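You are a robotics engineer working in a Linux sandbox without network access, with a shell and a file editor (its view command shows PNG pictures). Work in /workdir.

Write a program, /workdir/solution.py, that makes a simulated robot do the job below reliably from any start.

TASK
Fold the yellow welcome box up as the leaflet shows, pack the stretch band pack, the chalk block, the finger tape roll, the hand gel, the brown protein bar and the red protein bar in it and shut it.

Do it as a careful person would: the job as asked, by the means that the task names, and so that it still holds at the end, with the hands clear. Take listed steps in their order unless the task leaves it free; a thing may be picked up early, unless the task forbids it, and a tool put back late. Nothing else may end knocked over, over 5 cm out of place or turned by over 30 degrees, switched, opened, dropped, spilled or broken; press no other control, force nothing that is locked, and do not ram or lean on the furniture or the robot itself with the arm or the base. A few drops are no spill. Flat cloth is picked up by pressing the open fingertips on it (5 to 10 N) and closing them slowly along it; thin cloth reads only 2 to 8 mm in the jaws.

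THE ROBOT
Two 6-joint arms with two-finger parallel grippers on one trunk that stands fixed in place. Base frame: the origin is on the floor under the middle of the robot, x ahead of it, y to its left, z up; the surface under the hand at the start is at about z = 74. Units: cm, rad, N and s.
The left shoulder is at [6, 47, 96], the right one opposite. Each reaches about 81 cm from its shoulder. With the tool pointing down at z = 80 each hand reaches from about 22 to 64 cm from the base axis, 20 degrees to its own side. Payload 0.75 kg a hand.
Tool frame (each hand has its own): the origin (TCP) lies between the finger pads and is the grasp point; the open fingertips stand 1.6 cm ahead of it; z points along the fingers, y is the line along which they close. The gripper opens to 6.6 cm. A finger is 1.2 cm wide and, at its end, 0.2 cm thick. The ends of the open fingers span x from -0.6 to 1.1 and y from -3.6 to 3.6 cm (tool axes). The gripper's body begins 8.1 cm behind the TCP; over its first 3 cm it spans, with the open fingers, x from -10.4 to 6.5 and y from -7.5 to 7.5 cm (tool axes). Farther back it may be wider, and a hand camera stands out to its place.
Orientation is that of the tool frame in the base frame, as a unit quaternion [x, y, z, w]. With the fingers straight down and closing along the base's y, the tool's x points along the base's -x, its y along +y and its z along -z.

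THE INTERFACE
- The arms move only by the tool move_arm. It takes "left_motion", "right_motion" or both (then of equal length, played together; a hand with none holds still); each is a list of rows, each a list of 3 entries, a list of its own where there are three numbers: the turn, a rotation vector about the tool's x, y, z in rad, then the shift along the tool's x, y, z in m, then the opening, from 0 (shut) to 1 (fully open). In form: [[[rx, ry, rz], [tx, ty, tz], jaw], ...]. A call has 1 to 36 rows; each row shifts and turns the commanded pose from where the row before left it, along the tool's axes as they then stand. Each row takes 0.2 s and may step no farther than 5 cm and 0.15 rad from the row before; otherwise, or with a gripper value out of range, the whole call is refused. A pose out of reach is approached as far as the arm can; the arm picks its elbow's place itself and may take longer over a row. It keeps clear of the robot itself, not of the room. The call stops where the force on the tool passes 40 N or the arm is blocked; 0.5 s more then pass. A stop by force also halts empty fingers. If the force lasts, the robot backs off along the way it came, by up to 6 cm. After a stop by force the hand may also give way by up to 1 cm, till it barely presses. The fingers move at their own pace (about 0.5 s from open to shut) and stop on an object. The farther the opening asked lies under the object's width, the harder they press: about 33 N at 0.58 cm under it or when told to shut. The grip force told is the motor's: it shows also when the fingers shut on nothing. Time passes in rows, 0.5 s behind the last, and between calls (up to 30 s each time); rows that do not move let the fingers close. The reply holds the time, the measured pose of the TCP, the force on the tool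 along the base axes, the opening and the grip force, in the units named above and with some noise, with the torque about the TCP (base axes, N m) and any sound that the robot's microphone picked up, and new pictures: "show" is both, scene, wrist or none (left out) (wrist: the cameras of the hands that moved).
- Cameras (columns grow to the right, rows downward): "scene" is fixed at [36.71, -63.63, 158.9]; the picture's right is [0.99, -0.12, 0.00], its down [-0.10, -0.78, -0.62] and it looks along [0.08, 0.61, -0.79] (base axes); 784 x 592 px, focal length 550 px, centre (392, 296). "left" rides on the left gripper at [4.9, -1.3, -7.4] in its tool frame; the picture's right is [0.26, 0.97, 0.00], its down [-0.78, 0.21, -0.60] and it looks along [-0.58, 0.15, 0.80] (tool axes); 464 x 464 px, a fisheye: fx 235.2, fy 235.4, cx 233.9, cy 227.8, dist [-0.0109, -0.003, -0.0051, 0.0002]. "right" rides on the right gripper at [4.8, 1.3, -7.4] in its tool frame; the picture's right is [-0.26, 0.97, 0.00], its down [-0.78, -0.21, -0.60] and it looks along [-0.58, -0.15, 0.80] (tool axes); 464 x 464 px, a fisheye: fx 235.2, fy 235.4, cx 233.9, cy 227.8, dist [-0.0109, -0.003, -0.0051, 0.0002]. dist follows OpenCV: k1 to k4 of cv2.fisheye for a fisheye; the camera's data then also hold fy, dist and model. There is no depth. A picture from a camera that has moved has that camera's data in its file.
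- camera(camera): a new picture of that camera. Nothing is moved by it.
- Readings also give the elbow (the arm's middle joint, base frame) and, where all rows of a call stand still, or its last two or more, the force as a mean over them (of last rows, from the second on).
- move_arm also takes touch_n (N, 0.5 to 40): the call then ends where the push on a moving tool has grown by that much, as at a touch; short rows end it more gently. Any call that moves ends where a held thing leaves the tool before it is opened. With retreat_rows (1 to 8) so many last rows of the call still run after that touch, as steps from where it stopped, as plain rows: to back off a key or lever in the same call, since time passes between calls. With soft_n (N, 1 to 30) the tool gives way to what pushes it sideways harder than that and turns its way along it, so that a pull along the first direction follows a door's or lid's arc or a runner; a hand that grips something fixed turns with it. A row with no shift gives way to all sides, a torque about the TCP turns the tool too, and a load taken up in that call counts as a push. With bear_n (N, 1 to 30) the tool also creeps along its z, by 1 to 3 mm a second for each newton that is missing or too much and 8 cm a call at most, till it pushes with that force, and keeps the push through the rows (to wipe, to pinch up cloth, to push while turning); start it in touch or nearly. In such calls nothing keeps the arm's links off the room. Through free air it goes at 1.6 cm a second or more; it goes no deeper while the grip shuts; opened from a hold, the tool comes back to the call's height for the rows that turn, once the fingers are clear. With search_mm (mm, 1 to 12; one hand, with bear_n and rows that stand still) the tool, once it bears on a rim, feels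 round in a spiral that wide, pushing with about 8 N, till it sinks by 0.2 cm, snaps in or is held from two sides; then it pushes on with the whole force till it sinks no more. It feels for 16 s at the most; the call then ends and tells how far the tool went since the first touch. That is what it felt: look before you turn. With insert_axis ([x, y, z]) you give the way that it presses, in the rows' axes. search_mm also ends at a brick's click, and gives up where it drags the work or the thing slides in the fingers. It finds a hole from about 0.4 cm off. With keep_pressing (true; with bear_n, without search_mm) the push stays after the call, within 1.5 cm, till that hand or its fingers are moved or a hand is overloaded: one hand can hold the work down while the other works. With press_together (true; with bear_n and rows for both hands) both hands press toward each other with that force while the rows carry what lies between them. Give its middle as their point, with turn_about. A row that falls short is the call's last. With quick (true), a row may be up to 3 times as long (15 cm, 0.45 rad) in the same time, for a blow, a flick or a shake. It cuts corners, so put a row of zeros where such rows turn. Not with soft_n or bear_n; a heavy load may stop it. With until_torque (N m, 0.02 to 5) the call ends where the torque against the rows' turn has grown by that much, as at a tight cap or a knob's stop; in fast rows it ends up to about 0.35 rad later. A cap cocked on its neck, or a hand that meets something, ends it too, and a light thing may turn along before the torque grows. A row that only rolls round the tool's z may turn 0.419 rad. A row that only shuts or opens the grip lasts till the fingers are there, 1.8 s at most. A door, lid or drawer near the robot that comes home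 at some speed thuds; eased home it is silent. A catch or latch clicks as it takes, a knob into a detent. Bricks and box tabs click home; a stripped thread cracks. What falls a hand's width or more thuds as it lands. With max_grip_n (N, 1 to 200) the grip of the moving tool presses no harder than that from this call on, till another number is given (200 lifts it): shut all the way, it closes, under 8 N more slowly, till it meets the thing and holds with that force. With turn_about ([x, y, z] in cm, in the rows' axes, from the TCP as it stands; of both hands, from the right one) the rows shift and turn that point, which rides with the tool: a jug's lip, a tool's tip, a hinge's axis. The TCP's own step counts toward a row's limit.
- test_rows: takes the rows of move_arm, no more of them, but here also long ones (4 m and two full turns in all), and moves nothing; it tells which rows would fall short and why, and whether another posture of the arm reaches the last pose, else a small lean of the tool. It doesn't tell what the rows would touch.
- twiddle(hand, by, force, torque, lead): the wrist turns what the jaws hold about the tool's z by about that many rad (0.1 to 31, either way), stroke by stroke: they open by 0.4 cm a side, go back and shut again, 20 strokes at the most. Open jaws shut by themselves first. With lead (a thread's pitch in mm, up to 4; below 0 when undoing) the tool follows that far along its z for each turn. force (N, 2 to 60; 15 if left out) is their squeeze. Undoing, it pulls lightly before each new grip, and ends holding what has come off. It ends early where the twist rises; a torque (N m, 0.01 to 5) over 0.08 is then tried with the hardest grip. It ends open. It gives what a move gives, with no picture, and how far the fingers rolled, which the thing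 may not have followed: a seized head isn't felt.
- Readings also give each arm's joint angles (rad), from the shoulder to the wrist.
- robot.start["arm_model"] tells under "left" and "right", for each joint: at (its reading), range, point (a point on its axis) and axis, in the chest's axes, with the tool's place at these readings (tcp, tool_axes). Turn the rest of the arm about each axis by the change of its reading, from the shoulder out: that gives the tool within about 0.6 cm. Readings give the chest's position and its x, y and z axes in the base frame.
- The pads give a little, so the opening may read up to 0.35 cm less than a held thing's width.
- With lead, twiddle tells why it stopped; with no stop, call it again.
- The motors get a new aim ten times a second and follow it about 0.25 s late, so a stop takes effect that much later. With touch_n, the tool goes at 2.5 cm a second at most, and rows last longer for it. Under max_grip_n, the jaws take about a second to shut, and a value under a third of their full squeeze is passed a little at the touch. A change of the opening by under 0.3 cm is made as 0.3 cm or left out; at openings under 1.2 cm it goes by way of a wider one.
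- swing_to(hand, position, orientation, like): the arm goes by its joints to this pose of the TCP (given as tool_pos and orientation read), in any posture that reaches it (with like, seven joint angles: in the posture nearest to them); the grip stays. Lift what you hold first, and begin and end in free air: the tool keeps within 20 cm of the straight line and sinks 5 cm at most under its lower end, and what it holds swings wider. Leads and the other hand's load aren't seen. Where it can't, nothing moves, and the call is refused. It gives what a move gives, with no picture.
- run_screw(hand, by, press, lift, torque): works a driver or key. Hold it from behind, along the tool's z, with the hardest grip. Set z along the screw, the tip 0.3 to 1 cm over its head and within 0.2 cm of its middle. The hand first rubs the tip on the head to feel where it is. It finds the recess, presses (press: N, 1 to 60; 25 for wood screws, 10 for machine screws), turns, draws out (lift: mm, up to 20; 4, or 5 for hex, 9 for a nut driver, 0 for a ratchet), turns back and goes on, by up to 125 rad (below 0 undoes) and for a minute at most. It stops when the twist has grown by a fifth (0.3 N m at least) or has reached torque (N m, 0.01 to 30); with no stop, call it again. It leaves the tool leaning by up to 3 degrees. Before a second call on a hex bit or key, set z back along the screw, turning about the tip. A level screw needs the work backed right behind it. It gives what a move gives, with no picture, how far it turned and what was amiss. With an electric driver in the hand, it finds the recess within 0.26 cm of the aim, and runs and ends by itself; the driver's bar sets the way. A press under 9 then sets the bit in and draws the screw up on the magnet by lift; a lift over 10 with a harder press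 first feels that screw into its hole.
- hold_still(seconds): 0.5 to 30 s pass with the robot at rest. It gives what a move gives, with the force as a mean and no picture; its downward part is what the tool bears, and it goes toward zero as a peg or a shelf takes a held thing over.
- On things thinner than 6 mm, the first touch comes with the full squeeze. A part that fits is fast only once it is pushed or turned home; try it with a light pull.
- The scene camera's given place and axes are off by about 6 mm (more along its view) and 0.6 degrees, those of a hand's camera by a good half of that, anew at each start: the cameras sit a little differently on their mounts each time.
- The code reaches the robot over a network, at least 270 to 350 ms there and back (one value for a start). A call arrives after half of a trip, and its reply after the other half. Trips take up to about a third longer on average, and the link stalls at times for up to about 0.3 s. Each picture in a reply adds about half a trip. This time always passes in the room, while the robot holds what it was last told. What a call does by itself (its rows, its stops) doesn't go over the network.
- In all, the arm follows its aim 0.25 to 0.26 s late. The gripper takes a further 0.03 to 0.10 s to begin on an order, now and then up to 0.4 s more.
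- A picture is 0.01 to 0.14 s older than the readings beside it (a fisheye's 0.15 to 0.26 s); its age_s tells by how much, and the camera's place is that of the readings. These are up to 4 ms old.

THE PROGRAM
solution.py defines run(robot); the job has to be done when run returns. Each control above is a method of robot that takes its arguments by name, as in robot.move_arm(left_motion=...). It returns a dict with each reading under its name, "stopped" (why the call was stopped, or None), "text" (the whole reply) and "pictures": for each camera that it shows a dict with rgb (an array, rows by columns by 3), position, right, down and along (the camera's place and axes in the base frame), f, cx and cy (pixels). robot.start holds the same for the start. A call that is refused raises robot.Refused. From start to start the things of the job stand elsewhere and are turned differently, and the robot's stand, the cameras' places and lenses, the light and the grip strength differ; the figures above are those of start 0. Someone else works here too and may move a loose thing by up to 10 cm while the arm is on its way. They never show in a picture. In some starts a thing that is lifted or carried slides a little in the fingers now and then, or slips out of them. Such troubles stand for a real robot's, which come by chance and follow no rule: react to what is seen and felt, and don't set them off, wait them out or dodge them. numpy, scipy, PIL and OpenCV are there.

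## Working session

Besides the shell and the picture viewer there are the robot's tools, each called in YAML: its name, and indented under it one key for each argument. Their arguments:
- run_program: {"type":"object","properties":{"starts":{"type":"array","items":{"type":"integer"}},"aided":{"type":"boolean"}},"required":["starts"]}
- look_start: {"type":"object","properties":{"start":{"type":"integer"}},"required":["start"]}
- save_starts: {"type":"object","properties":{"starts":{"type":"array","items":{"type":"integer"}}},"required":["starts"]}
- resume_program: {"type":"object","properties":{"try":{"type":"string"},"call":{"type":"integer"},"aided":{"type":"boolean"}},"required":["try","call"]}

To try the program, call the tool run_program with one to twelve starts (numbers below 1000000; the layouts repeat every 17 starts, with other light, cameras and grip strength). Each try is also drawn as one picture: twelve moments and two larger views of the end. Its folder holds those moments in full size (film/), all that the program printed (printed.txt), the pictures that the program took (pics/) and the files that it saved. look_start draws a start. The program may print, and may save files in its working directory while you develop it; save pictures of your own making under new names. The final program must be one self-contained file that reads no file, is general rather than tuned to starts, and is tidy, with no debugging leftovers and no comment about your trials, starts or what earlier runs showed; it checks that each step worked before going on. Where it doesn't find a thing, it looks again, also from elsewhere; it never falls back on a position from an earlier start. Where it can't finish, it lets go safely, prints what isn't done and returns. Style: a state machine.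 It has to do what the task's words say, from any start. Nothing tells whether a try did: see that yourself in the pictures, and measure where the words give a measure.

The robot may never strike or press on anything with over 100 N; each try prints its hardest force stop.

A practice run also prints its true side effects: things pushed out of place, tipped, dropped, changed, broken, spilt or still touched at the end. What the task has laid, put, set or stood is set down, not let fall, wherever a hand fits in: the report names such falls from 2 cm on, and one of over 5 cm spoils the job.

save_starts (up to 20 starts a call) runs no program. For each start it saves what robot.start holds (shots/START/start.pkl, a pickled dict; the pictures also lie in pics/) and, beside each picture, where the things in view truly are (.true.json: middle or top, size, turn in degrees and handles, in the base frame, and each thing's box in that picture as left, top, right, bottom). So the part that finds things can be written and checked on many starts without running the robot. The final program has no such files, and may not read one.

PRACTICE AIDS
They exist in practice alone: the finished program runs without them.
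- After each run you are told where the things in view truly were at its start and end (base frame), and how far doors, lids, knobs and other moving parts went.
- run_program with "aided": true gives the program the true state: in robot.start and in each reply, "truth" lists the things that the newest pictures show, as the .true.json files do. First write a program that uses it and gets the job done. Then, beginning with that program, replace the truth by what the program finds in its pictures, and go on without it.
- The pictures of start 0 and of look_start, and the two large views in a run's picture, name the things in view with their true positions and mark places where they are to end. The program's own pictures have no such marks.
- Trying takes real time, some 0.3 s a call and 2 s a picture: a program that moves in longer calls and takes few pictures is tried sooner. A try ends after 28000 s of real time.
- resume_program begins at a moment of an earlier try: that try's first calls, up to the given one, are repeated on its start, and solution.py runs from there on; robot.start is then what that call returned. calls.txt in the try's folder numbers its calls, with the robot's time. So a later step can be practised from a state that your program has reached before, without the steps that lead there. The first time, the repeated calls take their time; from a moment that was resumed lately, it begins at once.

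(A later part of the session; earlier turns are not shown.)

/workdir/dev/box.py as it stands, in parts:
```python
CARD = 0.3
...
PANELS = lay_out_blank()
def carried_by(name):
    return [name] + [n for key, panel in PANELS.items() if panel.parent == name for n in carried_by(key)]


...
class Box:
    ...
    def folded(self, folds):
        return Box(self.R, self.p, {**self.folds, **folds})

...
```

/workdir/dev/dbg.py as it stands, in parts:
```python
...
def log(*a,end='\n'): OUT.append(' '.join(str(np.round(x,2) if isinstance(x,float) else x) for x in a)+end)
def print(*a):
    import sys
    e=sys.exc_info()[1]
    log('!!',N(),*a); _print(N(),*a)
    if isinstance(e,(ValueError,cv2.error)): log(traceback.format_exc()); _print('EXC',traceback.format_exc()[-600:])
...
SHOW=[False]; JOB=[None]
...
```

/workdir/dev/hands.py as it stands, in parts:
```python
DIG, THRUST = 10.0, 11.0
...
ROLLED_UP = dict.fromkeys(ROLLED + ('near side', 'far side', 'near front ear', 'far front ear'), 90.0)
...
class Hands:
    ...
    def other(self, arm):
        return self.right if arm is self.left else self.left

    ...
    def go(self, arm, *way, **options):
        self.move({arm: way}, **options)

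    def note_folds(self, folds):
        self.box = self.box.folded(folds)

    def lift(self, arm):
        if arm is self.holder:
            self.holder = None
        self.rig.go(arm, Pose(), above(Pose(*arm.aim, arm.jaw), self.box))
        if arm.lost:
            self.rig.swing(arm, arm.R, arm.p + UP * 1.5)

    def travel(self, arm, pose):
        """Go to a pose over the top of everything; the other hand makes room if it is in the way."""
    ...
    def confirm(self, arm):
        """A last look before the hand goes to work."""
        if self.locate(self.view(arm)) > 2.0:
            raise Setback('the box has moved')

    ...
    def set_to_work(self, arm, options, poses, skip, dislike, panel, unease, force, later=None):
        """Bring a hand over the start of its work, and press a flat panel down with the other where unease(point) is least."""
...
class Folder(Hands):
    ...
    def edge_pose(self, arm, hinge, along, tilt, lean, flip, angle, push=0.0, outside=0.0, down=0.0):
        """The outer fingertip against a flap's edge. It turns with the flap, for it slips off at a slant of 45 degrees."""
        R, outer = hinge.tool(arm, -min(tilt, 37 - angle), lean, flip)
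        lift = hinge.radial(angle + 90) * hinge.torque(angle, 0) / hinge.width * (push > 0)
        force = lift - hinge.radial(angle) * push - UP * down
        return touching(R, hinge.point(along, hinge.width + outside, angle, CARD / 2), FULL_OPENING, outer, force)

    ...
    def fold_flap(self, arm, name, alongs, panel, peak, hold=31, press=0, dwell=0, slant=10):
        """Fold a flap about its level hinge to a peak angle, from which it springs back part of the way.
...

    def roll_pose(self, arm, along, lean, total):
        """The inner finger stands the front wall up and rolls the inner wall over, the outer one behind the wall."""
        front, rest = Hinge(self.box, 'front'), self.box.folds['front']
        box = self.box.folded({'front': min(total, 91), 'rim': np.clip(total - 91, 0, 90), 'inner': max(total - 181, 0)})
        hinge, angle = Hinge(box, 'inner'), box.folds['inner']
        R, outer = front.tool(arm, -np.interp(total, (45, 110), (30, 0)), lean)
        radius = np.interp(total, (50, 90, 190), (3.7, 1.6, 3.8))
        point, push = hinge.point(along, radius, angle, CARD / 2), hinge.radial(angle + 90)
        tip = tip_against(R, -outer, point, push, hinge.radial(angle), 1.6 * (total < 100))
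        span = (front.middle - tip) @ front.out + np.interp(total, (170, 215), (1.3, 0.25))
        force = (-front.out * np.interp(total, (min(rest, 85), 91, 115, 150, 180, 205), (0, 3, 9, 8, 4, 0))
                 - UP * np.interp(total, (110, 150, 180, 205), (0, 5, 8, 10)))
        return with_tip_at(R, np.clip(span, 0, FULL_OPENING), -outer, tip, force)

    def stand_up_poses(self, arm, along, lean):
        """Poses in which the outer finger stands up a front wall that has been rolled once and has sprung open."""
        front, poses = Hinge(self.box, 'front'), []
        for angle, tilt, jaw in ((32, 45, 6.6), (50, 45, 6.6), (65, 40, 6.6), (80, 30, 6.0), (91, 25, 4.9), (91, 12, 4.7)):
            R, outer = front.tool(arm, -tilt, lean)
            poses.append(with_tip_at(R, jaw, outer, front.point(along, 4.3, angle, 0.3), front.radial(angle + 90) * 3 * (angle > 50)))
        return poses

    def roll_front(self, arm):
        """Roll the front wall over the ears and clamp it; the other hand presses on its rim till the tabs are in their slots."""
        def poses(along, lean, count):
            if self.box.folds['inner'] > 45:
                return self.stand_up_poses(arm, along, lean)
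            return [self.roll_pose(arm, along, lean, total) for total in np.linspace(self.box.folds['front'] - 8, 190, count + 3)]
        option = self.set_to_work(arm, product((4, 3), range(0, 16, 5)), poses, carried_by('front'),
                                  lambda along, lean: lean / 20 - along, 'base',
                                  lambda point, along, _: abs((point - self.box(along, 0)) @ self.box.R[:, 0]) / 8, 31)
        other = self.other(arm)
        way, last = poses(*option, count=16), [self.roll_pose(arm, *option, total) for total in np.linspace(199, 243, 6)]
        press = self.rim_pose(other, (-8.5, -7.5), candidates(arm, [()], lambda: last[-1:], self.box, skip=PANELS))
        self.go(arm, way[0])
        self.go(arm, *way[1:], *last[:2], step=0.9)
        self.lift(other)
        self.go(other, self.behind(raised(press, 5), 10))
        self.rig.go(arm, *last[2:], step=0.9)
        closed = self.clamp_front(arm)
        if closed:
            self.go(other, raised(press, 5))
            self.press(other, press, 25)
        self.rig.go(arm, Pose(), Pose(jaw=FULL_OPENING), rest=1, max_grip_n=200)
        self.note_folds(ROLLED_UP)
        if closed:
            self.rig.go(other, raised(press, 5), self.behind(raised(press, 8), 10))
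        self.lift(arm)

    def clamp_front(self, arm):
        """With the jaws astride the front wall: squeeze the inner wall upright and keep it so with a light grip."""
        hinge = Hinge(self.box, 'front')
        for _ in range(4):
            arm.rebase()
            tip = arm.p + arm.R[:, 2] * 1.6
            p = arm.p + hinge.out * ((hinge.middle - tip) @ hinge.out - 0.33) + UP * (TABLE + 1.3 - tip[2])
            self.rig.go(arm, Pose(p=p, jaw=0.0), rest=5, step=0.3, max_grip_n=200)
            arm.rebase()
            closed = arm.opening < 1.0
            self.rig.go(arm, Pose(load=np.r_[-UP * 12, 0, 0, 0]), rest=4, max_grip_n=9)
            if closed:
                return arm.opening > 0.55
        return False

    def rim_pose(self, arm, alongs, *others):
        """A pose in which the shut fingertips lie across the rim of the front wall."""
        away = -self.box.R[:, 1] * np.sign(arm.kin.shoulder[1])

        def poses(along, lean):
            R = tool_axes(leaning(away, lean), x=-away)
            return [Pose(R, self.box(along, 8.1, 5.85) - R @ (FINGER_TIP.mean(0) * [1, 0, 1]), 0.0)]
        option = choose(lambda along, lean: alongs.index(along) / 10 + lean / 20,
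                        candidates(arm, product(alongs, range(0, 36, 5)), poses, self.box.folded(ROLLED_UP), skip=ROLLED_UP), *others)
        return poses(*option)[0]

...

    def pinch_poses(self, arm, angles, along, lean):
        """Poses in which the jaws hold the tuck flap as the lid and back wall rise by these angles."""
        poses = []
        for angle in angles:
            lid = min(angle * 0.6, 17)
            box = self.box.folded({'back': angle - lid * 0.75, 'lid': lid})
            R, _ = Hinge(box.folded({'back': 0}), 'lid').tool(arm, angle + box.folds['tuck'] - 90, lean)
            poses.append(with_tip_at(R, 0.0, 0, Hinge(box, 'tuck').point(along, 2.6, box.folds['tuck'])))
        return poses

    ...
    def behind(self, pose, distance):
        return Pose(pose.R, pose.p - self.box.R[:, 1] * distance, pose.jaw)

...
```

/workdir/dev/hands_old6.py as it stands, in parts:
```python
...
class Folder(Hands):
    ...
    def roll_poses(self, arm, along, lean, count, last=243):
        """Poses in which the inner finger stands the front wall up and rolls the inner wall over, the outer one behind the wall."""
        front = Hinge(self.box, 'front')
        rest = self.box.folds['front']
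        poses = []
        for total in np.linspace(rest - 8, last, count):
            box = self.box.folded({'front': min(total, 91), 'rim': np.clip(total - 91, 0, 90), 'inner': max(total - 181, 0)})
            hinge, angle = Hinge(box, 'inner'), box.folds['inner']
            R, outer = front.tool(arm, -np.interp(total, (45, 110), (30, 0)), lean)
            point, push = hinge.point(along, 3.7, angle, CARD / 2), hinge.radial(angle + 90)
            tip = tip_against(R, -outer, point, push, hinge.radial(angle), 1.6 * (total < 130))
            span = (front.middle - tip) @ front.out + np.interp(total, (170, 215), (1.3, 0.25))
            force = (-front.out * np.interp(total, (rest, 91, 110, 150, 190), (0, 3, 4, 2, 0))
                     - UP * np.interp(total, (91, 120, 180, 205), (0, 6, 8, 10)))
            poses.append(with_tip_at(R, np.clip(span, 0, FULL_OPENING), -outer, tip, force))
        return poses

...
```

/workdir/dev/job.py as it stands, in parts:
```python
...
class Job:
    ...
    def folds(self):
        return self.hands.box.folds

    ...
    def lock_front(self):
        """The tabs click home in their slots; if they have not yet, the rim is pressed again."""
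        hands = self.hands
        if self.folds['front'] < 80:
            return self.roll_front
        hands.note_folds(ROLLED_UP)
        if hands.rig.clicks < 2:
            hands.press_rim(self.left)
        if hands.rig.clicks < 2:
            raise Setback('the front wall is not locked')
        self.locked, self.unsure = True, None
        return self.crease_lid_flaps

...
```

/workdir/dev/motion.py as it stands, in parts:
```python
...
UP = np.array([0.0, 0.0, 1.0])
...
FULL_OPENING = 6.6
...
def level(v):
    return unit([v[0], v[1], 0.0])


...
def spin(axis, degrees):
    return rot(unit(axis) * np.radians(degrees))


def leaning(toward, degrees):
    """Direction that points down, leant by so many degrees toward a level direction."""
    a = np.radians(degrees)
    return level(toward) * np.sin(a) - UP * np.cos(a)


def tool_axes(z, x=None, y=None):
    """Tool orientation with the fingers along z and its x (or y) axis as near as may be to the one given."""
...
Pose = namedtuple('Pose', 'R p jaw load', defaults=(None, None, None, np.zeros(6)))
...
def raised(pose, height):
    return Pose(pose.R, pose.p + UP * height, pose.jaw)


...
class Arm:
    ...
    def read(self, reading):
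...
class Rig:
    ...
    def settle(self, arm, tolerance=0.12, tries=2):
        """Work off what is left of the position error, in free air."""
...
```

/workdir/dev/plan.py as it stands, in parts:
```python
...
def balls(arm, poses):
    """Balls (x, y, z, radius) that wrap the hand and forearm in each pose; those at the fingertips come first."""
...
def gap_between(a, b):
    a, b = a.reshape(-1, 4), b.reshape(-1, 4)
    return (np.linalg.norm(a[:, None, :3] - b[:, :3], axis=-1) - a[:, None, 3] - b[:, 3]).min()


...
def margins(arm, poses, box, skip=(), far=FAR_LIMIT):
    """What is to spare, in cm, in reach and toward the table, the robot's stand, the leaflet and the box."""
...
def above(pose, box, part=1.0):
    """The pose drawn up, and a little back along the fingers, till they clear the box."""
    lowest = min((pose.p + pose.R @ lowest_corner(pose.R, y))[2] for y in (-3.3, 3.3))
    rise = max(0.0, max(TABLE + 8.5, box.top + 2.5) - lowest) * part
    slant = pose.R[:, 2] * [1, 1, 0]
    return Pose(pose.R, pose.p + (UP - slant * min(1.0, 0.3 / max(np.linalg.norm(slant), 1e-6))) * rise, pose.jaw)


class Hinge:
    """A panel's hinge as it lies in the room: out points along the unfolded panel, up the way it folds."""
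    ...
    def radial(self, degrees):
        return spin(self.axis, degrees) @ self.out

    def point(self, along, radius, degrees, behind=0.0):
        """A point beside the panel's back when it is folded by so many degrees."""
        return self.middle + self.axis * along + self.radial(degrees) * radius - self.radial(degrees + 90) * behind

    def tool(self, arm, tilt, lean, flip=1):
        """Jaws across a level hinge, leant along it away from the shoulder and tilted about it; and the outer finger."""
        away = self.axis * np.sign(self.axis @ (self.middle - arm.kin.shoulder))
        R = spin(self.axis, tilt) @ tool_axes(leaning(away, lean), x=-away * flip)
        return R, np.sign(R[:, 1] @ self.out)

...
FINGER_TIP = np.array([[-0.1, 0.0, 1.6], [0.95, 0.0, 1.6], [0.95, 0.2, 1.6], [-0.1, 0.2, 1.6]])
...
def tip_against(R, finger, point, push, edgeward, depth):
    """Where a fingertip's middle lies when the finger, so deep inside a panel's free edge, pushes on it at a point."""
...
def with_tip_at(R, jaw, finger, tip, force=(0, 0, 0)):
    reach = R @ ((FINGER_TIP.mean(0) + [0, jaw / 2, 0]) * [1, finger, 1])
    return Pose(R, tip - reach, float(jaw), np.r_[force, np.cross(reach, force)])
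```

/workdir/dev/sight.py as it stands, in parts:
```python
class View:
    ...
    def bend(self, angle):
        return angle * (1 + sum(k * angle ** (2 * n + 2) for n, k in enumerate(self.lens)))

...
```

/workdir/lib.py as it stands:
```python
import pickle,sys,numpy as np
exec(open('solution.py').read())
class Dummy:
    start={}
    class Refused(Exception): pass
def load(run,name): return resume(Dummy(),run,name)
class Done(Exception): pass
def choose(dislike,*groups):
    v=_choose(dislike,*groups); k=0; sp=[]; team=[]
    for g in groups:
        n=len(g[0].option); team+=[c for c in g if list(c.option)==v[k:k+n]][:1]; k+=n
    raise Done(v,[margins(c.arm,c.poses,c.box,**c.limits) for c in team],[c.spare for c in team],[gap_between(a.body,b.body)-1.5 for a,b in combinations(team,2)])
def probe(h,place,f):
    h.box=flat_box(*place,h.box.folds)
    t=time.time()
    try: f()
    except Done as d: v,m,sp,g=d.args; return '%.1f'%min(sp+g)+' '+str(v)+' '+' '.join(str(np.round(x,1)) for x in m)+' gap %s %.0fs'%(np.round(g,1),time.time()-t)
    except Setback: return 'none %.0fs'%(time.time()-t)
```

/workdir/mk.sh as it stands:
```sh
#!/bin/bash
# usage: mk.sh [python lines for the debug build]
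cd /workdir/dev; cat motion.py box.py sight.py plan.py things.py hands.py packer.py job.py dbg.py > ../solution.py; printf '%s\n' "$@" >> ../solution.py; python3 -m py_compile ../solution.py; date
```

```bash
cd /workdir && cat > t12.py <<'EOF'
from lib import *
job=load('072_start120','roll_front'); h=job.hands; L,R=h.left,h.right
res=[]
box=h.box.folded(ROLLED_UP)
for la,ll in product((-5,-4,4,5,6),(-10,0,10,20)):
    lp=h.roll_pose(L,la,ll,243)
    ml=margins(L,[lp,h.roll_pose(L,la,ll,30),h.roll_pose(L,la,ll,91)],h.box,skip=PANELS)[:4].min()
    best=[]
    for ra,lean,az,roll in product((-9.3,-8.5,8.5,9.3),range(10,46,5),(-30,-15,0,15),(-90,-45,0,45,90)):
        if ra*la>0: continue
        away=spin(UP,az)@box.R[:,1]
        Rm=tool_axes(leaning(away,lean),x=-away)@spin(UP,roll)
        pose=Pose(Rm,box(ra,8.1,5.85)-Rm@(FINGER_TIP.mean(0)*[1,0,1]),0.0)
        m=margins(R,[pose,raised(pose,-2.5)],box,skip=PANELS)[:4].min()
        g=gap_between(balls(L,[lp]),balls(R,[pose,raised(pose,3)]))
        best.append((round(min(m,g-1),1),ra,lean,az,roll,round(m,1),round(g,1)))
    best.sort(reverse=True)
    print(la,ll,round(ml,1),[tuple(map(float,b)) for b in best[:1]],[tuple(map(float,b)) for b in best if b[4]==0 and b[2]<=30][:2])
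EOF
python3 t12.py
```

```text
#177 -5 -10 3.3 [(-1.3, 9.3, 45.0, 0.0, 90.0, 0.3, -0.3)] [(-2.9, 9.3, 30.0, 15.0, 0.0, -2.9, -1.4), (-3.0, 8.5, 30.0, 15.0, 0.0, -2.4, -2.0)]
#177 -5 0 4.3 [(-0.0, 9.3, 45.0, 0.0, 90.0, 0.3, 1.0)] [(-2.4, 8.5, 30.0, 15.0, 0.0, -2.4, -0.1), (-2.4, 8.5, 30.0, 0.0, 0.0, -0.7, -1.4)]
#177 -5 10 2.7 [(0.8, 9.3, 45.0, 0.0, -90.0, 0.8, 2.0)] [(-1.8, 9.3, 30.0, 0.0, 0.0, -1.1, -0.8), (-2.1, 8.5, 30.0, 0.0, 0.0, -0.7, -1.1)]
#177 -5 20 1.4 [(1.2, 8.5, 45.0, 0.0, -90.0, 1.3, 2.2)] [(-0.9, 8.5, 30.0, 0.0, 0.0, -0.7, 0.1), (-1.1, 9.3, 30.0, 0.0, 0.0, -1.1, 0.7)]
#177 -4 -10 3.0 [(-1.9, 9.3, 45.0, 15.0, -45.0, -1.9, -0.4)] [(-3.2, 9.3, 30.0, 15.0, 0.0, -2.9, -2.2), (-3.5, 9.3, 25.0, 15.0, 0.0, -3.3, -2.5)]
#177 -4 0 4.1 [(-0.5, 9.3, 45.0, 0.0, 90.0, 0.3, 0.5)] [(-2.4, 9.3, 30.0, 0.0, 0.0, -1.1, -1.4), (-2.4, 8.5, 30.0, 15.0, 0.0, -2.4, -1.0)]
#177 -4 10 3.7 [(0.3, 9.3, 45.0, 0.0, 90.0, 0.3, 1.3)] [(-2.2, 9.3, 30.0, 0.0, 0.0, -1.1, -1.2), (-2.3, 8.5, 30.0, 0.0, 0.0, -0.7, -1.3)]
#177 -4 20 2.4 [(1.1, 8.5, 45.0, 0.0, -90.0, 1.3, 2.1)] [(-1.1, 9.3, 30.0, 0.0, 0.0, -1.1, 0.0), (-1.5, 8.5, 30.0, 0.0, 0.0, -0.7, -0.5)]
#177 4 -10 0.3 [(3.5, -9.3, 45.0, -15.0, 45.0, 3.7, 4.5)] [(2.5, -8.5, 25.0, -30.0, 0.0, 2.5, 4.2), (2.5, -8.5, 20.0, -30.0, 0.0, 2.9, 3.5)]
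#177 4 0 1.6 [(2.9, -9.3, 20.0, -30.0, 90.0, 2.9, 4.1)] [(2.1, -8.5, 25.0, -30.0, 0.0, 2.5, 3.1), (2.0, -8.5, 30.0, -30.0, 0.0, 2.0, 3.8)]
#177 4 10 2.9 [(2.1, -8.5, 40.0, -30.0, 90.0, 2.1, 3.1)] [(0.9, -9.3, 30.0, -15.0, 0.0, 2.2, 1.9), (0.7, -9.3, 30.0, -30.0, 0.0, 1.4, 1.7)]
#177 4 20 3.9 [(1.0, -9.3, 45.0, -30.0, 90.0, 1.0, 2.0)] [(-2.0, -9.3, 30.0, -15.0, 0.0, 2.2, -1.0), (-2.1, -9.3, 30.0, -30.0, 0.0, 1.4, -1.1)]
#177 5 -10 -0.1 [(3.7, -9.3, 45.0, -15.0, 45.0, 3.7, 5.1)] [(2.9, -8.5, 20.0, -30.0, 0.0, 2.9, 4.3), (2.7, -8.5, 30.0, -15.0, 0.0, 2.8, 3.7)]
#177 5 0 1.3 [(3.5, -9.3, 45.0, -15.0, 45.0, 3.7, 4.5)] [(2.5, -8.5, 25.0, -30.0, 0.0, 2.5, 3.8), (2.3, -9.3, 20.0, -30.0, 0.0, 2.3, 3.7)]
#177 5 10 2.5 [(2.5, -8.5, 35.0, -30.0, 90.0, 2.5, 3.8)] [(1.6, -9.3, 30.0, -15.0, 0.0, 2.2, 2.6), (1.4, -9.3, 30.0, -30.0, 0.0, 1.4, 2.5)]
#177 5 20 3.6 [(1.2, -8.5, 45.0, -30.0, 90.0, 1.8, 2.2)] [(-1.3, -9.3, 30.0, -15.0, 0.0, 2.2, -0.3), (-1.5, -9.3, 30.0, -30.0, 0.0, 1.4, -0.5)]
#177 6 -10 -0.5 [(4.3, -8.5, 45.0, -15.0, 45.0, 4.5, 5.3)] [(3.3, -8.5, 15.0, -30.0, 0.0, 3.3, 4.4), (3.0, -8.5, 25.0, -15.0, 0.0, 3.1, 4.0)]
#177 6 0 0.9 [(3.7, -9.3, 45.0, -15.0, 45.0, 3.7, 5.1)] [(2.6, -8.5, 20.0, -30.0, 0.0, 2.9, 3.6), (2.5, -8.5, 25.0, -30.0, 0.0, 2.5, 4.5)]
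#177 6 10 2.2 [(3.0, -8.5, 25.0, -30.0, 90.0, 3.2, 4.0)] [(2.2, -9.3, 30.0, -15.0, 0.0, 2.2, 3.2), (1.7, -8.5, 30.0, -15.0, 0.0, 2.8, 2.7)]
#177 6 20 3.3 [(1.8, -8.5, 45.0, -30.0, 90.0, 1.8, 3.1)] [(-0.6, -9.3, 30.0, -15.0, 0.0, 2.2, 0.4), (-0.7, -9.3, 30.0, -30.0, 0.0, 1.4, 0.3)]
```

```bash
cd /workdir && python3 - <<'EOF'
p='dev/hands.py'; s=open(p).read()
def rep(a,b,n=1):
    global s
    assert s.count(a)>=1,a
    s=s.replace(a,b)
rep("""        away = -self.box.R[:, 1] * np.sign(arm.kin.shoulder[1])

        def poses(along, lean):
            R = tool""","""        def poses(along, lean):
            away = 2 * level(self.box(along, 8) - arm.kin.shoulder) - self.box.R[:, 1] * np.sign(arm.kin.shoulder[1])
            R = tool""")
rep("R = tool_axes(leaning(away, lean), x=-away)\n            return [Pose(R, self.box(along, 8.1","R = tool_axes(leaning(away, lean), x=-away)\n            return [Pose(R, self.box(along, 8.1")
rep("""product((4, 3), range(0, 16, 5)), poses, carried_by('front'),
                                  lambda along, lean: lean / 20 - along, 'base',""","""product((5, 4), (0, 5, 10)), poses, carried_by('front'),
                                  lambda along, lean: lean / 20 - along / 3, 'base',""")
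open(p,'w').write(s)
EOF
./mk.sh "RESUME=('072_start120','roll_front')" "STOP_AT='crease_lid_flaps'" "SHOW_IN=('roll_front',)" "TRIES=1"
```

```text
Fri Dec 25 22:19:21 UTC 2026
```

resume_program:
  try: "072_start120"
  call: 177
  aided: true

```text
start 120: the program ran to its end; ended at 540 s after 27 calls; force stops 0; side effects: none; picture: runs/075_start120/film.png
truly, at the start (base frame, cm): yellow welcome box middle [39.5, -3.4, 74.1], turned -168.0 degrees; stretch band pack middle [46.1, 37.8, 75.0], turned -4.0 degrees; yellow welcome box inside top [39.6, -3.6, 74.3], turned -168.0 degrees; chalk block middle [45.5, 25.7, 75.1], turned -115.0 degrees; finger tape roll middle [57.6, 28.9, 75.2], turned -113.0 degrees; hand gel middle [54.5, 21.0, 75.0], turned 3.0 degrees; brown protein bar middle [34.0, 22.1, 74.9], turned 14.0 degrees; red protein bar middle [34.3, 32.2, 74.9], turned -16.0 degrees; yellow welcome box right side middle [26.4, -6.3, 74.1], turned to 0.0 degrees (shut 90.0, open 0.0); yellow welcome box right front ear middle [24.0, 4.7, 74.1], turned to -0.0 degrees (shut 90.0, open 0.0); yellow welcome box front wall middle [37.1, 7.8, 74.1], turned to -0.0 degrees (shut 90.0, open 0.0); yellow welcome box wall top middle [36.5, 10.8, 74.1], turned to -0.0 degrees (shut 90.0, open 0.0); yellow welcome box right back ear middle [28.8, -17.3, 74.1], turned to 0.0 degrees (shut 90.0, open 0.0); yellow welcome box inner wall middle [35.8, 13.7, 74.1], turned to -0.0 degrees (shut 90.0, open 0.0); yellow welcome box back wall middle [42.0, -14.6, 74.1], turned to -0.0 degrees (shut 90.0, open 0.0); small yellow plate middle [56.5, 40.5, 78.6], turned 0.0 degrees
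truly, at the end (base frame, cm): yellow welcome box middle [40.2, -4.4, 74.2], turned -168.0 degrees; stretch band pack middle [46.1, 37.8, 75.0], turned -4.0 degrees; yellow welcome box inside top [40.2, -4.5, 74.3], turned -168.0 degrees; chalk block middle [45.5, 25.7, 75.1], turned -115.0 degrees; finger tape roll middle [57.6, 28.9, 75.2], turned -113.0 degrees; hand gel middle [54.5, 21.0, 75.0], turned 3.0 degrees; brown protein bar middle [34.0, 22.1, 74.9], turned 14.0 degrees; red protein bar middle [34.3, 32.2, 74.9], turned -16.0 degrees; yellow welcome box right lid wing middle [32.7, -29.1, 74.2], turned to 1.3 degrees (shut 90.0, open 0.0); yellow welcome box lid middle [44.7, -26.2, 74.1], turned to 0.0 degrees (shut 90.0, open 0.0); yellow welcome box lid flap middle [46.8, -36.5, 74.2], turned to 0.4 degrees (shut 90.0, open 0.0); yellow welcome box right back ear middle [34.1, -14.2, 77.1], turned to 89.1 degrees (shut 90.0, open 0.0); star collar middle [45.5, 46.0, 74.9], turned -56.0 degrees; dumbbell bar middle [36.5, 52.0, 76.1], turned 89.0 degrees; yellow welcome box back wall middle [42.5, -15.6, 74.2], turned to -0.0 degrees (shut 90.0, open 0.0); yellow welcome box wall top middle [37.8, 7.5, 78.8], turned to 33.9 degrees (shut 90.0, open 0.0)
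truly, parts that move: yellow welcome box right side turns from 90 (shut) to 0 (open) degrees: 0 at the start, 0 to 87.9 on the way, 85.9 at the end; yellow welcome box right front ear turns from 90 (shut) to 0 (open) degrees: -0 at the start, -0 to 90 on the way, 87.8 at the end; yellow welcome box front wall turns from 90 (shut) to 0 (open) degrees: -0 at the start, -0 to 90.6 on the way, 52 at the end; yellow welcome box wall top turns from 90 (shut) to 0 (open) degrees: -0 at the start, -0 to 60.3 on the way, 33.9 at the end; yellow welcome box right back ear turns from 90 (shut) to 0 (open) degrees: 0 at the start, 0 to 89.5 on the way, 89.1 at the end; yellow welcome box inner wall turns from 90 (shut) to 0 (open) degrees: -0 at the start, -0 to 125.3 on the way, 73.1 at the end; yellow welcome box back wall turns from 90 (shut) to 0 (open) degrees: -0 at the start, -0 to 1.7 on the way, -0 at the end; yellow welcome box left back ear turns from 90 (shut) to 0 (open) degrees: 89.1 at the start, 88.7 to 89.1 on the way, 88.7 at the end
#200 roll_front: the front wall springs open again
#202 Not done: the box is not folded up; the stretch band pack is not packed; the chalk block is not packed; the finger tape roll is not packed; the hand gel is not packed; the brown protein bar is not packed; the red protein bar is not packed; the lid is not shut
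```

```bash
cd /workdir && cut -c1-210 runs/075_start120/dbg.txt | grep -v set_to_work.r | head -34
```

```text
== MARK roll_front #177 t=468
#177   choose set_to_work [4, 5, 32, 22, 0, 15] [1.58 1.55] 2.7s
#183   V [40.29 -4.09] 11.0 q 0.96 {} T 40.2 -4.0 12/0 fbe=89 fs=85 inner=20 nbe=90 ns=86 rim=2
#183   choose rim_pose [-8.5, 35] [3.61 2.18] 0.0s
#184 roll_front l d [ 0.11 -0.02  0.18] F [-3.  3.  2.] op 0.00 T 40.2 -4.0 12/0 fbe=89 ffe=88 fs=85 front=38 inner=20 nbe=90 rim=2
#185 roll_front l d [-0.97  0.06 -1.11] F [ 2. -5.  5.] op 4.67 T 40.2 -4.0 12/0 fbe=89 ffe=90 fs=85 front=90 inner=116 nbe=90 rim=21
#187 roll_front r d [-0.04  0.09  0.24] F [ 4.  6. -3.] op 0.00 T 40.2 -4.0 12/0 fbe=89 fs=85 front=90 inner=118 nbe=90 nfe=90 ns=86 rim=21
#188 roll_front l d [-0.58  0.45 -0.92] F [ 2. -5.  0.] op 3.10 T 40.5 -2.9 11/0 fbe=89 fs=86 front=90 inner=125 nbe=89 nfe=90 ns=86 rim=26
#189 clamp_front l d [ 0.58 -0.16  0.46] F [ 4. -5. -4.] op 0.90 T 41.1 -3.9 11/1 fbe=89 fs=87 front=91 inner=124 nbe=89 nfe=90 ns=87 rim=54
#190 clamp_front l d [-0.44  0.43 -0.58] F [ 3. -4.  0.] op 0.87 T 40.7 -3.5 11/1 fbe=89 fs=88 front=90 inner=120 nbe=89 nfe=90 ns=88 rim=59
#191 roll_front r d [-0.56  0.04  0.24] F [-4. -6.  0.] op 0.00 T 40.7 -3.5 11/1 fbe=89 fs=88 front=90 inner=120 nbe=89 nfe=90 ns=88 rim=59
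#192 press r d [-0.38  0.16  0.23] F [0. 2. 3.] op 0.00 T 40.7 -3.5 11/1 fbe=89 fs=88 front=90 inner=120 nfe=90 ns=88 rim=60
#195 press r d [-0.4  -0.65 -1.  ] F [ 6.  8. 19.] op 0.00 T 40.7 -3.4 11/1 fbe=89 fs=88 front=90 inner=119 ns=88 nw=1 rim=60
#196 roll_front l d [-0.06  0.07  0.09] F [ 3. -5. -3.] op 6.61 T 40.6 -3.5 11/6 back=2 fbe=89 fs=86 front=89 inner=107 ns=86 nw=1 rim=45
#197 roll_front r d [0.15 0.21 0.53] F [ 4.  5. -2.] op 0.00 T 40.2 -4.1 12/0 ffe=87 fs=85 front=57 inner=74 nbe=89 nfe=88 ns=86 rim=34
#200   V [40.38 -4.39] 11.2 q 0.76 0.75 0.7 0.79 0.96 0.95 {'front': 50, 'inner': 62} T 40.2 -4.4 12/0 ffe=87 fs=85 front=52 inner=73 nbe=89 nfe=88 ns=86 rim=34
!! #200 roll_front: the front wall springs open again
== MARK give_up #202 t=533
!! #202 Not done: the box is not folded up; the stretch band pack is not packed; the chalk block is not packed; the finger tape roll is not packed; the hand gel is not packed; the brown protein bar is not packe
```

```bash
cd /workdir && python3 - <<'EOF'
p='dev/hands.py'; s=open(p).read()
def rep(a,b,n=1):
    global s
    assert s.count(a)>=1,a
    s=s.replace(a,b)
rep("""        radius = np.interp(total, (50, 90, 190), (3.7, 1.6, 3.8))
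""","")
rep("hinge.point(along, radius, angle, CARD / 2), hinge.radial(angle + 90)\n        tip = tip_against(R, -outer, point, push, hinge.radial(angle), 1.6 * (total < 100))","hinge.point(along, 3.7, angle, CARD / 2), hinge.radial(angle + 90)\n        tip = tip_against(R, -outer, point, push, hinge.radial(angle), 1.6 * (total < 130))")
rep("""        force = (-front.out * np.interp(total, (min(rest, 85), 91, 115, 150, 180, 205), (0, 3, 9, 8, 4, 0))
                 - UP * np.interp(total, (110, 150, 180, 205), (0, 5, 8, 10)))
""","""        force = (-front.out * np.interp(total, (min(rest, 85), 91, 110, 150, 190), (0, 3, 4, 3, 0))
                 - UP * np.interp(total, (100, 130, 180, 205), (0, 3, 6, 7)))
""")
a=s.index("        press = self.rim_pose(other"); b=s.index("    def clamp_front")
s=s[:a]+'''        self.go(arm, way[0])
        self.go(arm, *way[1:], *last[:2], step=0.9)
        self.lift(other)
        self.go(other, self.behind(raised(self.rim_pose(other, -8.5, 20), 5), 10))
        self.rig.go(arm, *last[2:], step=0.9)
        if self.clamp_front(arm):
            self.go(other, raised(self.rim_pose(other, -8.5, 20), 5))
            self.press_rim(other, -8.5, 20, 27)
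        self.rig.go(arm, Pose(), Pose(jaw=FULL_OPENING), rest=1, max_grip_n=200)
        self.rig.go(other, self.behind(raised(self.rim_pose(other, -8.5, 20), 6), 10))
        self.lift(arm)

'''+s[b:]
a=s.index("    def rim_pose"); b=s.index("    def pinch_poses")
s=s[:a]+'''    def rim_pose(self, arm, along, lean, force=0.0):
        """The pose in which the shut fingertips lie across the rim of the front wall."""
        away = 2 * level(self.box(along, 8) - arm.kin.shoulder) - self.box.R[:, 1] * np.sign(arm.kin.shoulder[1])
        R = tool_axes(leaning(away, lean), x=-away)
        return with_tip_at(R, 0.0, 0, self.box(along, 8.1, 5.85), leaning(away, lean / 2) * force)

    def press_rim(self, arm, along, lean, force):
        self.confirm(arm)
        pose = self.rim_pose(arm, along, lean)
        self.go(arm, raised(pose, 1.2))
        self.rig.settle(arm)
        self.rig.go(arm, pose, self.rim_pose(arm, along, lean, force), step=0.5, rest=3)
        self.rig.go(arm, pose, raised(pose, 3))

    def lock_front(self, arm):
        self.travel(arm, above(self.rim_pose(arm, 0, 5), self.box))
        self.press_rim(arm, 0, 5, 22)
        self.lift(arm)

'''+s[b:]
rep("""        hinge = Hinge(self.box, 'front')
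        for _ in range(4):""","""        hinge = Hinge(self.box, 'front')
        self.note_folds(ROLLED_UP)
        for _ in range(4):""")
rep("product((5, 4), (0, 5, 10))","product((5, 4), (0, 5))")
open(p,'w').write(s)
p='dev/job.py'; s=open(p).read()
rep("hands.press_rim(self.left)","hands.lock_front(self.left)")
open(p,'w').write(s)
EOF
./mk.sh "RESUME=('072_start120','roll_front')" "STOP_AT='crease_lid_flaps'" "SHOW_IN=('roll_front',)" "TRIES=1"
```

```text
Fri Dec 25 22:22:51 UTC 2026
```

resume_program:
  try: "072_start120"
  call: 177
  aided: true

```text
start 120: the program ran to its end; ended at 527 s after 23 calls; force stops 0; side effects: none; picture: runs/076_start120/film.png
truly, at the start (base frame, cm): yellow welcome box middle [39.5, -3.4, 74.1], turned -168.0 degrees; stretch band pack middle [46.1, 37.8, 75.0], turned -4.0 degrees; yellow welcome box inside top [39.6, -3.6, 74.3], turned -168.0 degrees; chalk block middle [45.5, 25.7, 75.1], turned -115.0 degrees; finger tape roll middle [57.6, 28.9, 75.2], turned -113.0 degrees; hand gel middle [54.5, 21.0, 75.0], turned 3.0 degrees; brown protein bar middle [34.0, 22.1, 74.9], turned 14.0 degrees; red protein bar middle [34.3, 32.2, 74.9], turned -16.0 degrees; yellow welcome box right side middle [26.4, -6.3, 74.1], turned to 0.0 degrees (shut 90.0, open 0.0); yellow welcome box right front ear middle [24.0, 4.7, 74.1], turned to -0.0 degrees (shut 90.0, open 0.0); yellow welcome box front wall middle [37.1, 7.8, 74.1], turned to -0.0 degrees (shut 90.0, open 0.0); yellow welcome box wall top middle [36.5, 10.8, 74.1], turned to -0.0 degrees (shut 90.0, open 0.0); yellow welcome box right back ear middle [28.8, -17.3, 74.1], turned to 0.0 degrees (shut 90.0, open 0.0); yellow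 welcome box inner wall middle [35.8, 13.7, 74.1], turned to -0.0 degrees (shut 90.0, open 0.0); yellow welcome box back wall middle [42.0, -14.6, 74.1], turned to -0.0 degrees (shut 90.0, open 0.0); small yellow plate middle [56.5, 40.5, 78.6], turned 0.0 degrees
truly, at the end (base frame, cm): yellow welcome box middle [39.5, -2.1, 74.1], turned -168.0 degrees; stretch band pack middle [46.1, 37.8, 75.0], turned -4.0 degrees; yellow welcome box inside top [39.5, -2.3, 74.3], turned -168.0 degrees; chalk block middle [45.5, 25.7, 75.1], turned -115.0 degrees; finger tape roll middle [57.6, 28.9, 75.2], turned -113.0 degrees; hand gel middle [54.5, 21.0, 75.0], turned 3.0 degrees; brown protein bar middle [34.0, 22.1, 74.9], turned 14.0 degrees; red protein bar middle [34.3, 32.2, 74.9], turned -16.0 degrees; yellow welcome box right lid wing middle [31.9, -26.8, 74.2], turned to 0.5 degrees (shut 90.0, open 0.0); yellow welcome box lid flap middle [46.0, -34.3, 74.2], turned to 0.5 degrees (shut 90.0, open 0.0); yellow welcome box lid middle [44.0, -24.0, 74.2], turned to -0.1 degrees (shut 90.0, open 0.0); yellow welcome box right back ear middle [33.4, -11.9, 77.1], turned to 88.9 degrees (shut 90.0, open 0.0); star collar middle [45.5, 46.0, 74.9], turned -56.0 degrees; dumbbell bar middle [36.5, 52.0, 76.1], turned 89.0 degrees; yellow welcome box wall top middle [37.0, 9.7, 78.8], turned to 30.8 degrees (shut 90.0, open 0.0); yellow welcome box back wall middle [41.8, -13.3, 74.2], turned to 0.1 degrees (shut 90.0, open 0.0)
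truly, parts that move: yellow welcome box right side turns from 90 (shut) to 0 (open) degrees: 0 at the start, 0 to 87.8 on the way, 86.1 at the end; yellow welcome box right front ear turns from 90 (shut) to 0 (open) degrees: -0 at the start, -0 to 90 on the way, 88.6 at the end; yellow welcome box front wall turns from 90 (shut) to 0 (open) degrees: -0 at the start, -0 to 90.6 on the way, 52 at the end; yellow welcome box wall top turns from 90 (shut) to 0 (open) degrees: -0 at the start, -0 to 59.8 on the way, 30.8 at the end; yellow welcome box right back ear turns from 90 (shut) to 0 (open) degrees: 0 at the start, 0 to 89.5 on the way, 88.9 at the end; yellow welcome box inner wall turns from 90 (shut) to 0 (open) degrees: -0 at the start, -0 to 127.5 on the way, 74.6 at the end; yellow welcome box back wall turns from 90 (shut) to 0 (open) degrees: -0 at the start, -0 to 0.1 on the way, 0.1 at the end; yellow welcome box left back ear turns from 90 (shut) to 0 (open) degrees: 89.1 at the start, 88.5 to 89.1 on the way, 88.5 at the end
#191 approached as far as the arm can: row 3 (row 3: the arm would meet the other arm; short by 3.0 cm and 0.0 rad)
#191 roll_front: an arm was stopped
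#193 approached as far as the arm can: row 2 (row 2: the arm would meet the other arm; short by 1.9 cm and 0.0 rad)
#194 give_up: it found no way there; nothing moved
#194 Not done: the box is not folded up; the stretch band pack is not packed; the chalk block is not packed; the finger tape roll is not packed; the hand gel is not packed; the brown protein bar is not packed; the red protein bar is not packed; the lid is not shut
```

```bash
cd /workdir && cut -c1-210 runs/076_start120/dbg.txt | grep -v set_to_work.r | head -34
```

```text
== MARK roll_front #177 t=468
#177   choose set_to_work [4, 5, 32, 22, 0, 15] [1.61 1.55] 2.1s
#183   V [40.28 -4.06] 11.0 q 0.97 {} T 40.2 -4.0 12/0 fbe=89 fs=85 inner=20 nbe=90 ns=86 rim=2
#184 roll_front l d [ 0.15 -0.08  0.16] F [-4.  3.  3.] op 0.00 T 40.2 -4.0 12/0 fbe=89 ffe=88 fs=85 front=38 inner=20 nbe=90 rim=2
#185 roll_front l d [-0.49  0.05 -0.62] F [-0.  1.  4.] op 4.61 T 40.2 -4.0 12/0 fbe=89 ffe=89 fs=86 front=89 inner=119 nbe=90 rim=13
#187 roll_front r d [-0.03  0.12  0.14] F [ 1.  2. -0.] op 0.00 T 40.2 -4.0 12/0 fbe=89 fs=86 front=89 inner=123 nbe=90 nfe=90 ns=86 rim=13
#188 roll_front l d [-0.52 -0.17  0.13] F [ 3. -9.  5.] op 3.02 T 40.1 -3.7 11/0 fbe=89 fs=86 front=90 inner=128 nbe=89 nfe=90 ns=86 rim=19
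#189 clamp_front l d [ 0.6  -0.13  1.16] F [ 0. -2.  5.] op 0.84 T 40.6 -4.0 10/0 fbe=89 fs=87 front=91 inner=123 nbe=89 nfe=90 ns=87 rim=55
#190 clamp_front l d [ 0.01  0.05 -0.05] F [ 4. -6. 15.] op 0.81 T 40.6 -4.0 11/1 fbe=89 fs=88 front=90 inner=120 nbe=89 nfe=90 ns=88 rim=59
!! #191 approached as far as the arm can: row 3 (row 3: the arm would meet the other arm; short by 3.0 cm and 0.0 rad)
#191 roll_front r d [0. 0. 0.] F [-3. -9.  0.] op 0.00 T 40.6 -4.0 11/1 fbe=89 fs=88 front=90 inner=120 nbe=89 nfe=90 ns=88 rim=60
!! #191 roll_front: an arm was stopped
#192 let_go l d [-0.2   0.58 -1.03] F [-4.  4. -1.] op 2.81 T 40.4 -2.5 11/1 fbe=88 fs=88 front=89 inner=112 nbe=89 nfe=90 ns=88 rim=44
!! #193 approached as far as the arm can: row 2 (row 2: the arm would meet the other arm; short by 1.9 cm and 0.0 rad)
!! #194 give_up: it found no way there; nothing moved
== MARK give_up #194 t=514
!! #194 Not done: the box is not folded up; the stretch band pack is not packed; the chalk block is not packed; the finger tape roll is not packed; the hand gel is not packed; the brown protein bar is not packe
```

```bash
cd /workdir && cat > dev/x2.py <<'EOF'
def SCRIPT(job):
    h=job.hands; arm=h.left
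    def start_flap(arm,hinge,option,peak):
        self=h
        def pose(*how): return self.edge_pose(arm,hinge,*option,*how)
        self.go(arm, raised(pose(0, 0, 1.0), 0.7)); self.rig.settle(arm, 0.3, 1)
        self.go(arm, pose(0, 0, 1.0, 4), step=0.7, rest=1)
        felt = UP * np.clip(arm.p[2] - arm.aim[1][2], -0.5, 0.25); hinge.middle = hinge.middle + felt
        self.go(arm, pose(0, 5, -0.1, 1.5), step=0.6, rest=1)
        farther = hinge.out * np.clip((arm.p - pose(0).p) @ hinge.out, -0.4, 0.3); hinge.middle = hinge.middle + farther
        self.go(arm, pose(0, 0, 0.5, 3), pose(0, 0, 0.5, DIG), pose(0, THRUST, 0, DIG), step=0.7)
        hinge.middle=hinge.middle-hinge.out*BACK; hinge.width+=BACK
        SHOW[0]=True
        for angle,thrust in ARC: self.go(arm,pose(angle,thrust),step=1.2); log(angle,thrust)
        self.go(arm,pose(ARC[-1][0]/2,4),pose(ARC[-1][0]/4,0,1.2),step=0.8)
        raise ZeroDivisionError
    h.start_flap=start_flap
    try: h.fold_flap(arm,'front',[0,2,-2],'base',100,slant=20)
    except ZeroDivisionError: pass
EOF
./mk.sh "RESUME=('072_start120','raise_front')" "$(cat dev/x2.py)" "BACK=0; ARC=[(4,11),(10,11),(16,11),(22,10),(28,9),(34,8),(40,7)]"
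```

```text
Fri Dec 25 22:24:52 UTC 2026
```

resume_program:
  try: "072_start120"
  call: 160
  aided: true

```text
start 120: the program ran to its end; ended at 459 s after 18 calls; force stops 1, the hardest at 40 N; side effects: wb box is still touched; picture: runs/077_start120/film.png
truly, at the start (base frame, cm): yellow welcome box middle [39.5, -3.4, 74.1], turned -168.0 degrees; stretch band pack middle [46.1, 37.8, 75.0], turned -4.0 degrees; yellow welcome box inside top [39.6, -3.6, 74.3], turned -168.0 degrees; chalk block middle [45.5, 25.7, 75.1], turned -115.0 degrees; finger tape roll middle [57.6, 28.9, 75.2], turned -113.0 degrees; hand gel middle [54.5, 21.0, 75.0], turned 3.0 degrees; brown protein bar middle [34.0, 22.1, 74.9], turned 14.0 degrees; red protein bar middle [34.3, 32.2, 74.9], turned -16.0 degrees; yellow welcome box right side middle [26.4, -6.3, 74.1], turned to 0.0 degrees (shut 90.0, open 0.0); yellow welcome box right front ear middle [24.0, 4.7, 74.1], turned to -0.0 degrees (shut 90.0, open 0.0); yellow welcome box front wall middle [37.1, 7.8, 74.1], turned to -0.0 degrees (shut 90.0, open 0.0); yellow welcome box wall top middle [36.5, 10.8, 74.1], turned to -0.0 degrees (shut 90.0, open 0.0); yellow welcome box right back ear middle [28.8, -17.3, 74.1], turned to 0.0 degrees (shut 90.0, open 0.0); yellow welcome box inner wall middle [35.8, 13.7, 74.1], turned to -0.0 degrees (shut 90.0, open 0.0); yellow welcome box back wall middle [42.0, -14.6, 74.1], turned to -0.0 degrees (shut 90.0, open 0.0); small yellow plate middle [56.5, 40.5, 78.6], turned 0.0 degrees
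truly, at the end (base frame, cm): yellow welcome box middle [40.2, -4.3, 74.1], turned -168.0 degrees; stretch band pack middle [46.1, 37.8, 75.0], turned -4.0 degrees; yellow welcome box inside top [40.3, -4.5, 74.3], turned -168.0 degrees; chalk block middle [45.5, 25.7, 75.1], turned -115.0 degrees; finger tape roll middle [57.6, 28.9, 75.2], turned -113.0 degrees; hand gel middle [54.5, 21.0, 75.0], turned 3.0 degrees; brown protein bar middle [34.0, 22.1, 74.9], turned 14.0 degrees; red protein bar middle [34.3, 32.2, 74.9], turned -16.0 degrees; yellow welcome box inner wall middle [36.7, 12.9, 74.2], turned to -0.5 degrees (shut 90.0, open 0.0); yellow welcome box wall top middle [37.3, 9.9, 74.2], turned to -0.6 degrees (shut 90.0, open 0.0); yellow welcome box back wall middle [42.5, -15.5, 74.1], turned to 0.2 degrees (shut 90.0, open 0.0); yellow welcome box left back ear middle [49.7, -10.9, 77.2], turned to 89.1 degrees (shut 90.0, open 0.0); yellow welcome box front wall middle [37.9, 6.9, 74.2], turned to 0.9 degrees (shut 90.0, open 0.0); yellow welcome box right back ear middle [34.1, -14.0, 77.1], turned to 89.5 degrees (shut 90.0, open 0.0); yellow welcome box left side middle [50.9, -2.1, 76.9], turned to 84.6 degrees (shut 90.0, open 0.0); yellow welcome box left front ear middle [46.4, 5.6, 77.2], turned to 88.2 degrees (shut 90.0, open 0.0)
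truly, parts that move: yellow welcome box right side turns from 90 (shut) to 0 (open) degrees: 0 at the start, 0 to 144 on the way, 86 at the end; yellow welcome box right front ear turns from 90 (shut) to 0 (open) degrees: -0 at the start, -21.3 to 150.1 on the way, 89.4 at the end; yellow welcome box front wall turns from 90 (shut) to 0 (open) degrees: -0 at the start, -0.1 to 3.7 on the way, 0.9 at the end; yellow welcome box wall top turns from 90 (shut) to 0 (open) degrees: -0 at the start, -0.6 to 14.1 on the way, -0.6 at the end; yellow welcome box right back ear turns from 90 (shut) to 0 (open) degrees: 0 at the start, -21.3 to 150.4 on the way, 89.5 at the end; yellow welcome box inner wall turns from 90 (shut) to 0 (open) degrees: -0 at the start, -0.5 to 13.7 on the way, -0.5 at the end; yellow welcome box back wall turns from 90 (shut) to 0 (open) degrees: -0 at the start, -0.1 to 0.2 on the way, 0.2 at the end; yellow welcome box right lid wing turns from 90 (shut) to 0 (open) degrees: 0 at the start, 0 to 0.6 on the way, 0.6 at the end
```

```bash
cd /workdir && cut -c1-210 runs/077_start120/dbg.txt | sed 's/ [fn][bf]e=[0-9]*//g; s/ [fn]s=[0-9]*//g' | grep -v set_to_work.r | head -34
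```

```text
#160   choose set_to_work [0, 20, 0, 1, 33, 22, 60, 15] [2.7 1.9] 2.4s
#166   V [40.1  -4.32] 11.3 q 0.99 {} T 40.1 -4.1 12/0
#167 start_flap l d [-0.05 -0.1   0.15] F [-4.  3.  2.] op 6.61 
#168 start_flap l d [-0.08 -0.13  0.17] F [-4.  6. 11.] op 6.61 
#169 start_flap l d [-0.16 -0.05 -0.04] F [-10.  14.   8.] op 6.61 
#170 start_flap l d [-0.14 -0.03 -0.04] F [-8. 18. 14.] op 6.61 
#171 start_flap l d [-0.14 -0.06 -0.41] F [-4. 15. -6.] op 6.61 T 40.1 -4.1 12/0
4 11
#172 start_flap l d [-0.07 -0.08 -0.38] F [-2. 13. -5.] op 6.61 T 40.2 -4.2 12/0 front=2 inner=1 rim=1
10 11
#173 start_flap l d [-0.03 -0.08 -0.21] F [-6. 16. -5.] op 6.61 T 40.2 -4.2 12/0 front=2 inner=5 rim=5
16 11
#174 start_flap l d [ 0.01 -0.16  0.12] F [-10.  20.   5.] op 6.61 T 40.2 -4.2 12/0 front=2 inner=11 rim=11
22 10
#175 start_flap l d [ 0.03 -0.14  0.07] F [-9. 19.  5.] op 6.61 T 40.2 -4.3 12/0 front=2 inner=13 rim=13
28 9
#176 start_flap l d [ 0.05 -0.01  0.01] F [-10.  17.   4.] op 6.61 T 40.2 -4.3 12/0 front=4 inner=14 rim=14
34 8
#177 start_flap l d [-0.74 -1.79  0.37] F [-5.  6.  1.] op 6.61 T 40.2 -4.3 12/0 front=1
40 7
#178 start_flap l d [0.23 0.21 0.02] F [ 5. -5. -3.] op 6.61 T 40.2 -4.3 12/0 front=1
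```

```bash
cd /workdir && cp dev/hands.py dev/hands_old7.py && python3 - <<'EOF'
p='dev/hands.py'; s=open(p).read()
def rep(a,b,n=1):
    global s
    assert s.count(a)>=1,a
    s=s.replace(a,b)
a=s.index("    def roll_pose("); b=s.index("    def stand_up_poses")
s=s[:a]+'''    def roll_pose(self, arm, along, lean, total):
        """The inner finger stands the front wall up and rolls the inner wall over, the outer one behind the wall.

        At first it pushes close to the rim, so that the first of the rim's two creases takes its share of the bend."""
        front, rest = Hinge(self.box, 'front'), self.box.folds['front']
        box = self.box.folded({'front': min(total, 91), 'rim': np.clip(total - 91, 0, 90), 'inner': max(total - 181, 0)})
        hinge, angle = Hinge(box, 'inner'), box.folds['inner']
        R, outer = front.tool(arm, -np.interp(total, (120, 175), (32, 0)), lean)
        radius = np.interp(total, (50, 88, 150, 200), (3.7, 1.5, 1.9, 3.7))
        point, push = hinge.point(along, radius, angle, CARD / 2), hinge.radial(angle + 90)
        tip = tip_against(R, -outer, point, push, hinge.radial(angle), np.interp(total, (50, 80), (1.6, 0)))
        span = (front.middle - tip) @ front.out + np.interp(total, (170, 215), (1.3, 0.25))
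        force = (-front.out * np.interp(total, (min(rest, 85), 91, 115, 150, 190), (0, 3, 9, 6, 0))
                 - UP * np.interp(total, (100, 130, 180, 205), (0, 5, 8, 8)))
        return with_tip_at(R, np.clip(span, 0, FULL_OPENING), -outer, tip, force)

'''+s[b:]
a=s.index("    def roll_front("); b=s.index("    def clamp_front")
s=s[:a]+'''    def roll_front(self, arm):
        """Roll the front wall over the ears till its tabs catch in their slots."""
        def poses(along, lean, count):
            if self.box.folds['inner'] > 45:
                return self.stand_up_poses(arm, along, lean)
            return [self.roll_pose(arm, along, lean, total) for total in np.linspace(self.box.folds['front'] - 8, 190, count + 3)]
        option = self.set_to_work(arm, product((0, -2, 2), range(0, 21, 5)), poses, carried_by('front'),
                                  lambda along, lean: abs(along) / 10 + lean / 100, 'base',
                                  lambda point, along, _: np.abs((point - self.box(along, 0)) @ self.box.R) @ [1 / 8, 1 / 25, 0], 31)
        way, last = poses(*option, count=16), [self.roll_pose(arm, *option, total) for total in np.linspace(199, 243, 6)]
        self.go(arm, way[0])
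        for pose in way[1:]+last[:2]: self.go(arm, pose, step=0.9) # DBG
        self.lift(self.other(arm))
        self.rig.go(arm, *last[2:], step=0.9)
        self.clamp_front(arm)
        self.rig.go(arm, Pose(), Pose(jaw=FULL_OPENING), rest=1, max_grip_n=200)
        self.lift(arm)

'''+s[b:]
open(p,'w').write(s)
EOF
./mk.sh "RESUME=('072_start120','roll_front')" "STOP_AT='crease_lid_flaps'" "SHOW_IN=('roll_front',)" "TRIES=1"
cat > sh.sh <<'EOF'
#!/bin/bash
cut -c1-${3:-210} runs/$1*/dbg.txt | sed 's/ [fn][bf]e=[-0-9]*//g; s/ [fn]s=[0-9]*//g' | grep -v 'set_to_work [lr]' | head -${2:-40}
EOF
chmod +x sh.sh
```

```text
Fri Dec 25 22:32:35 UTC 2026
```

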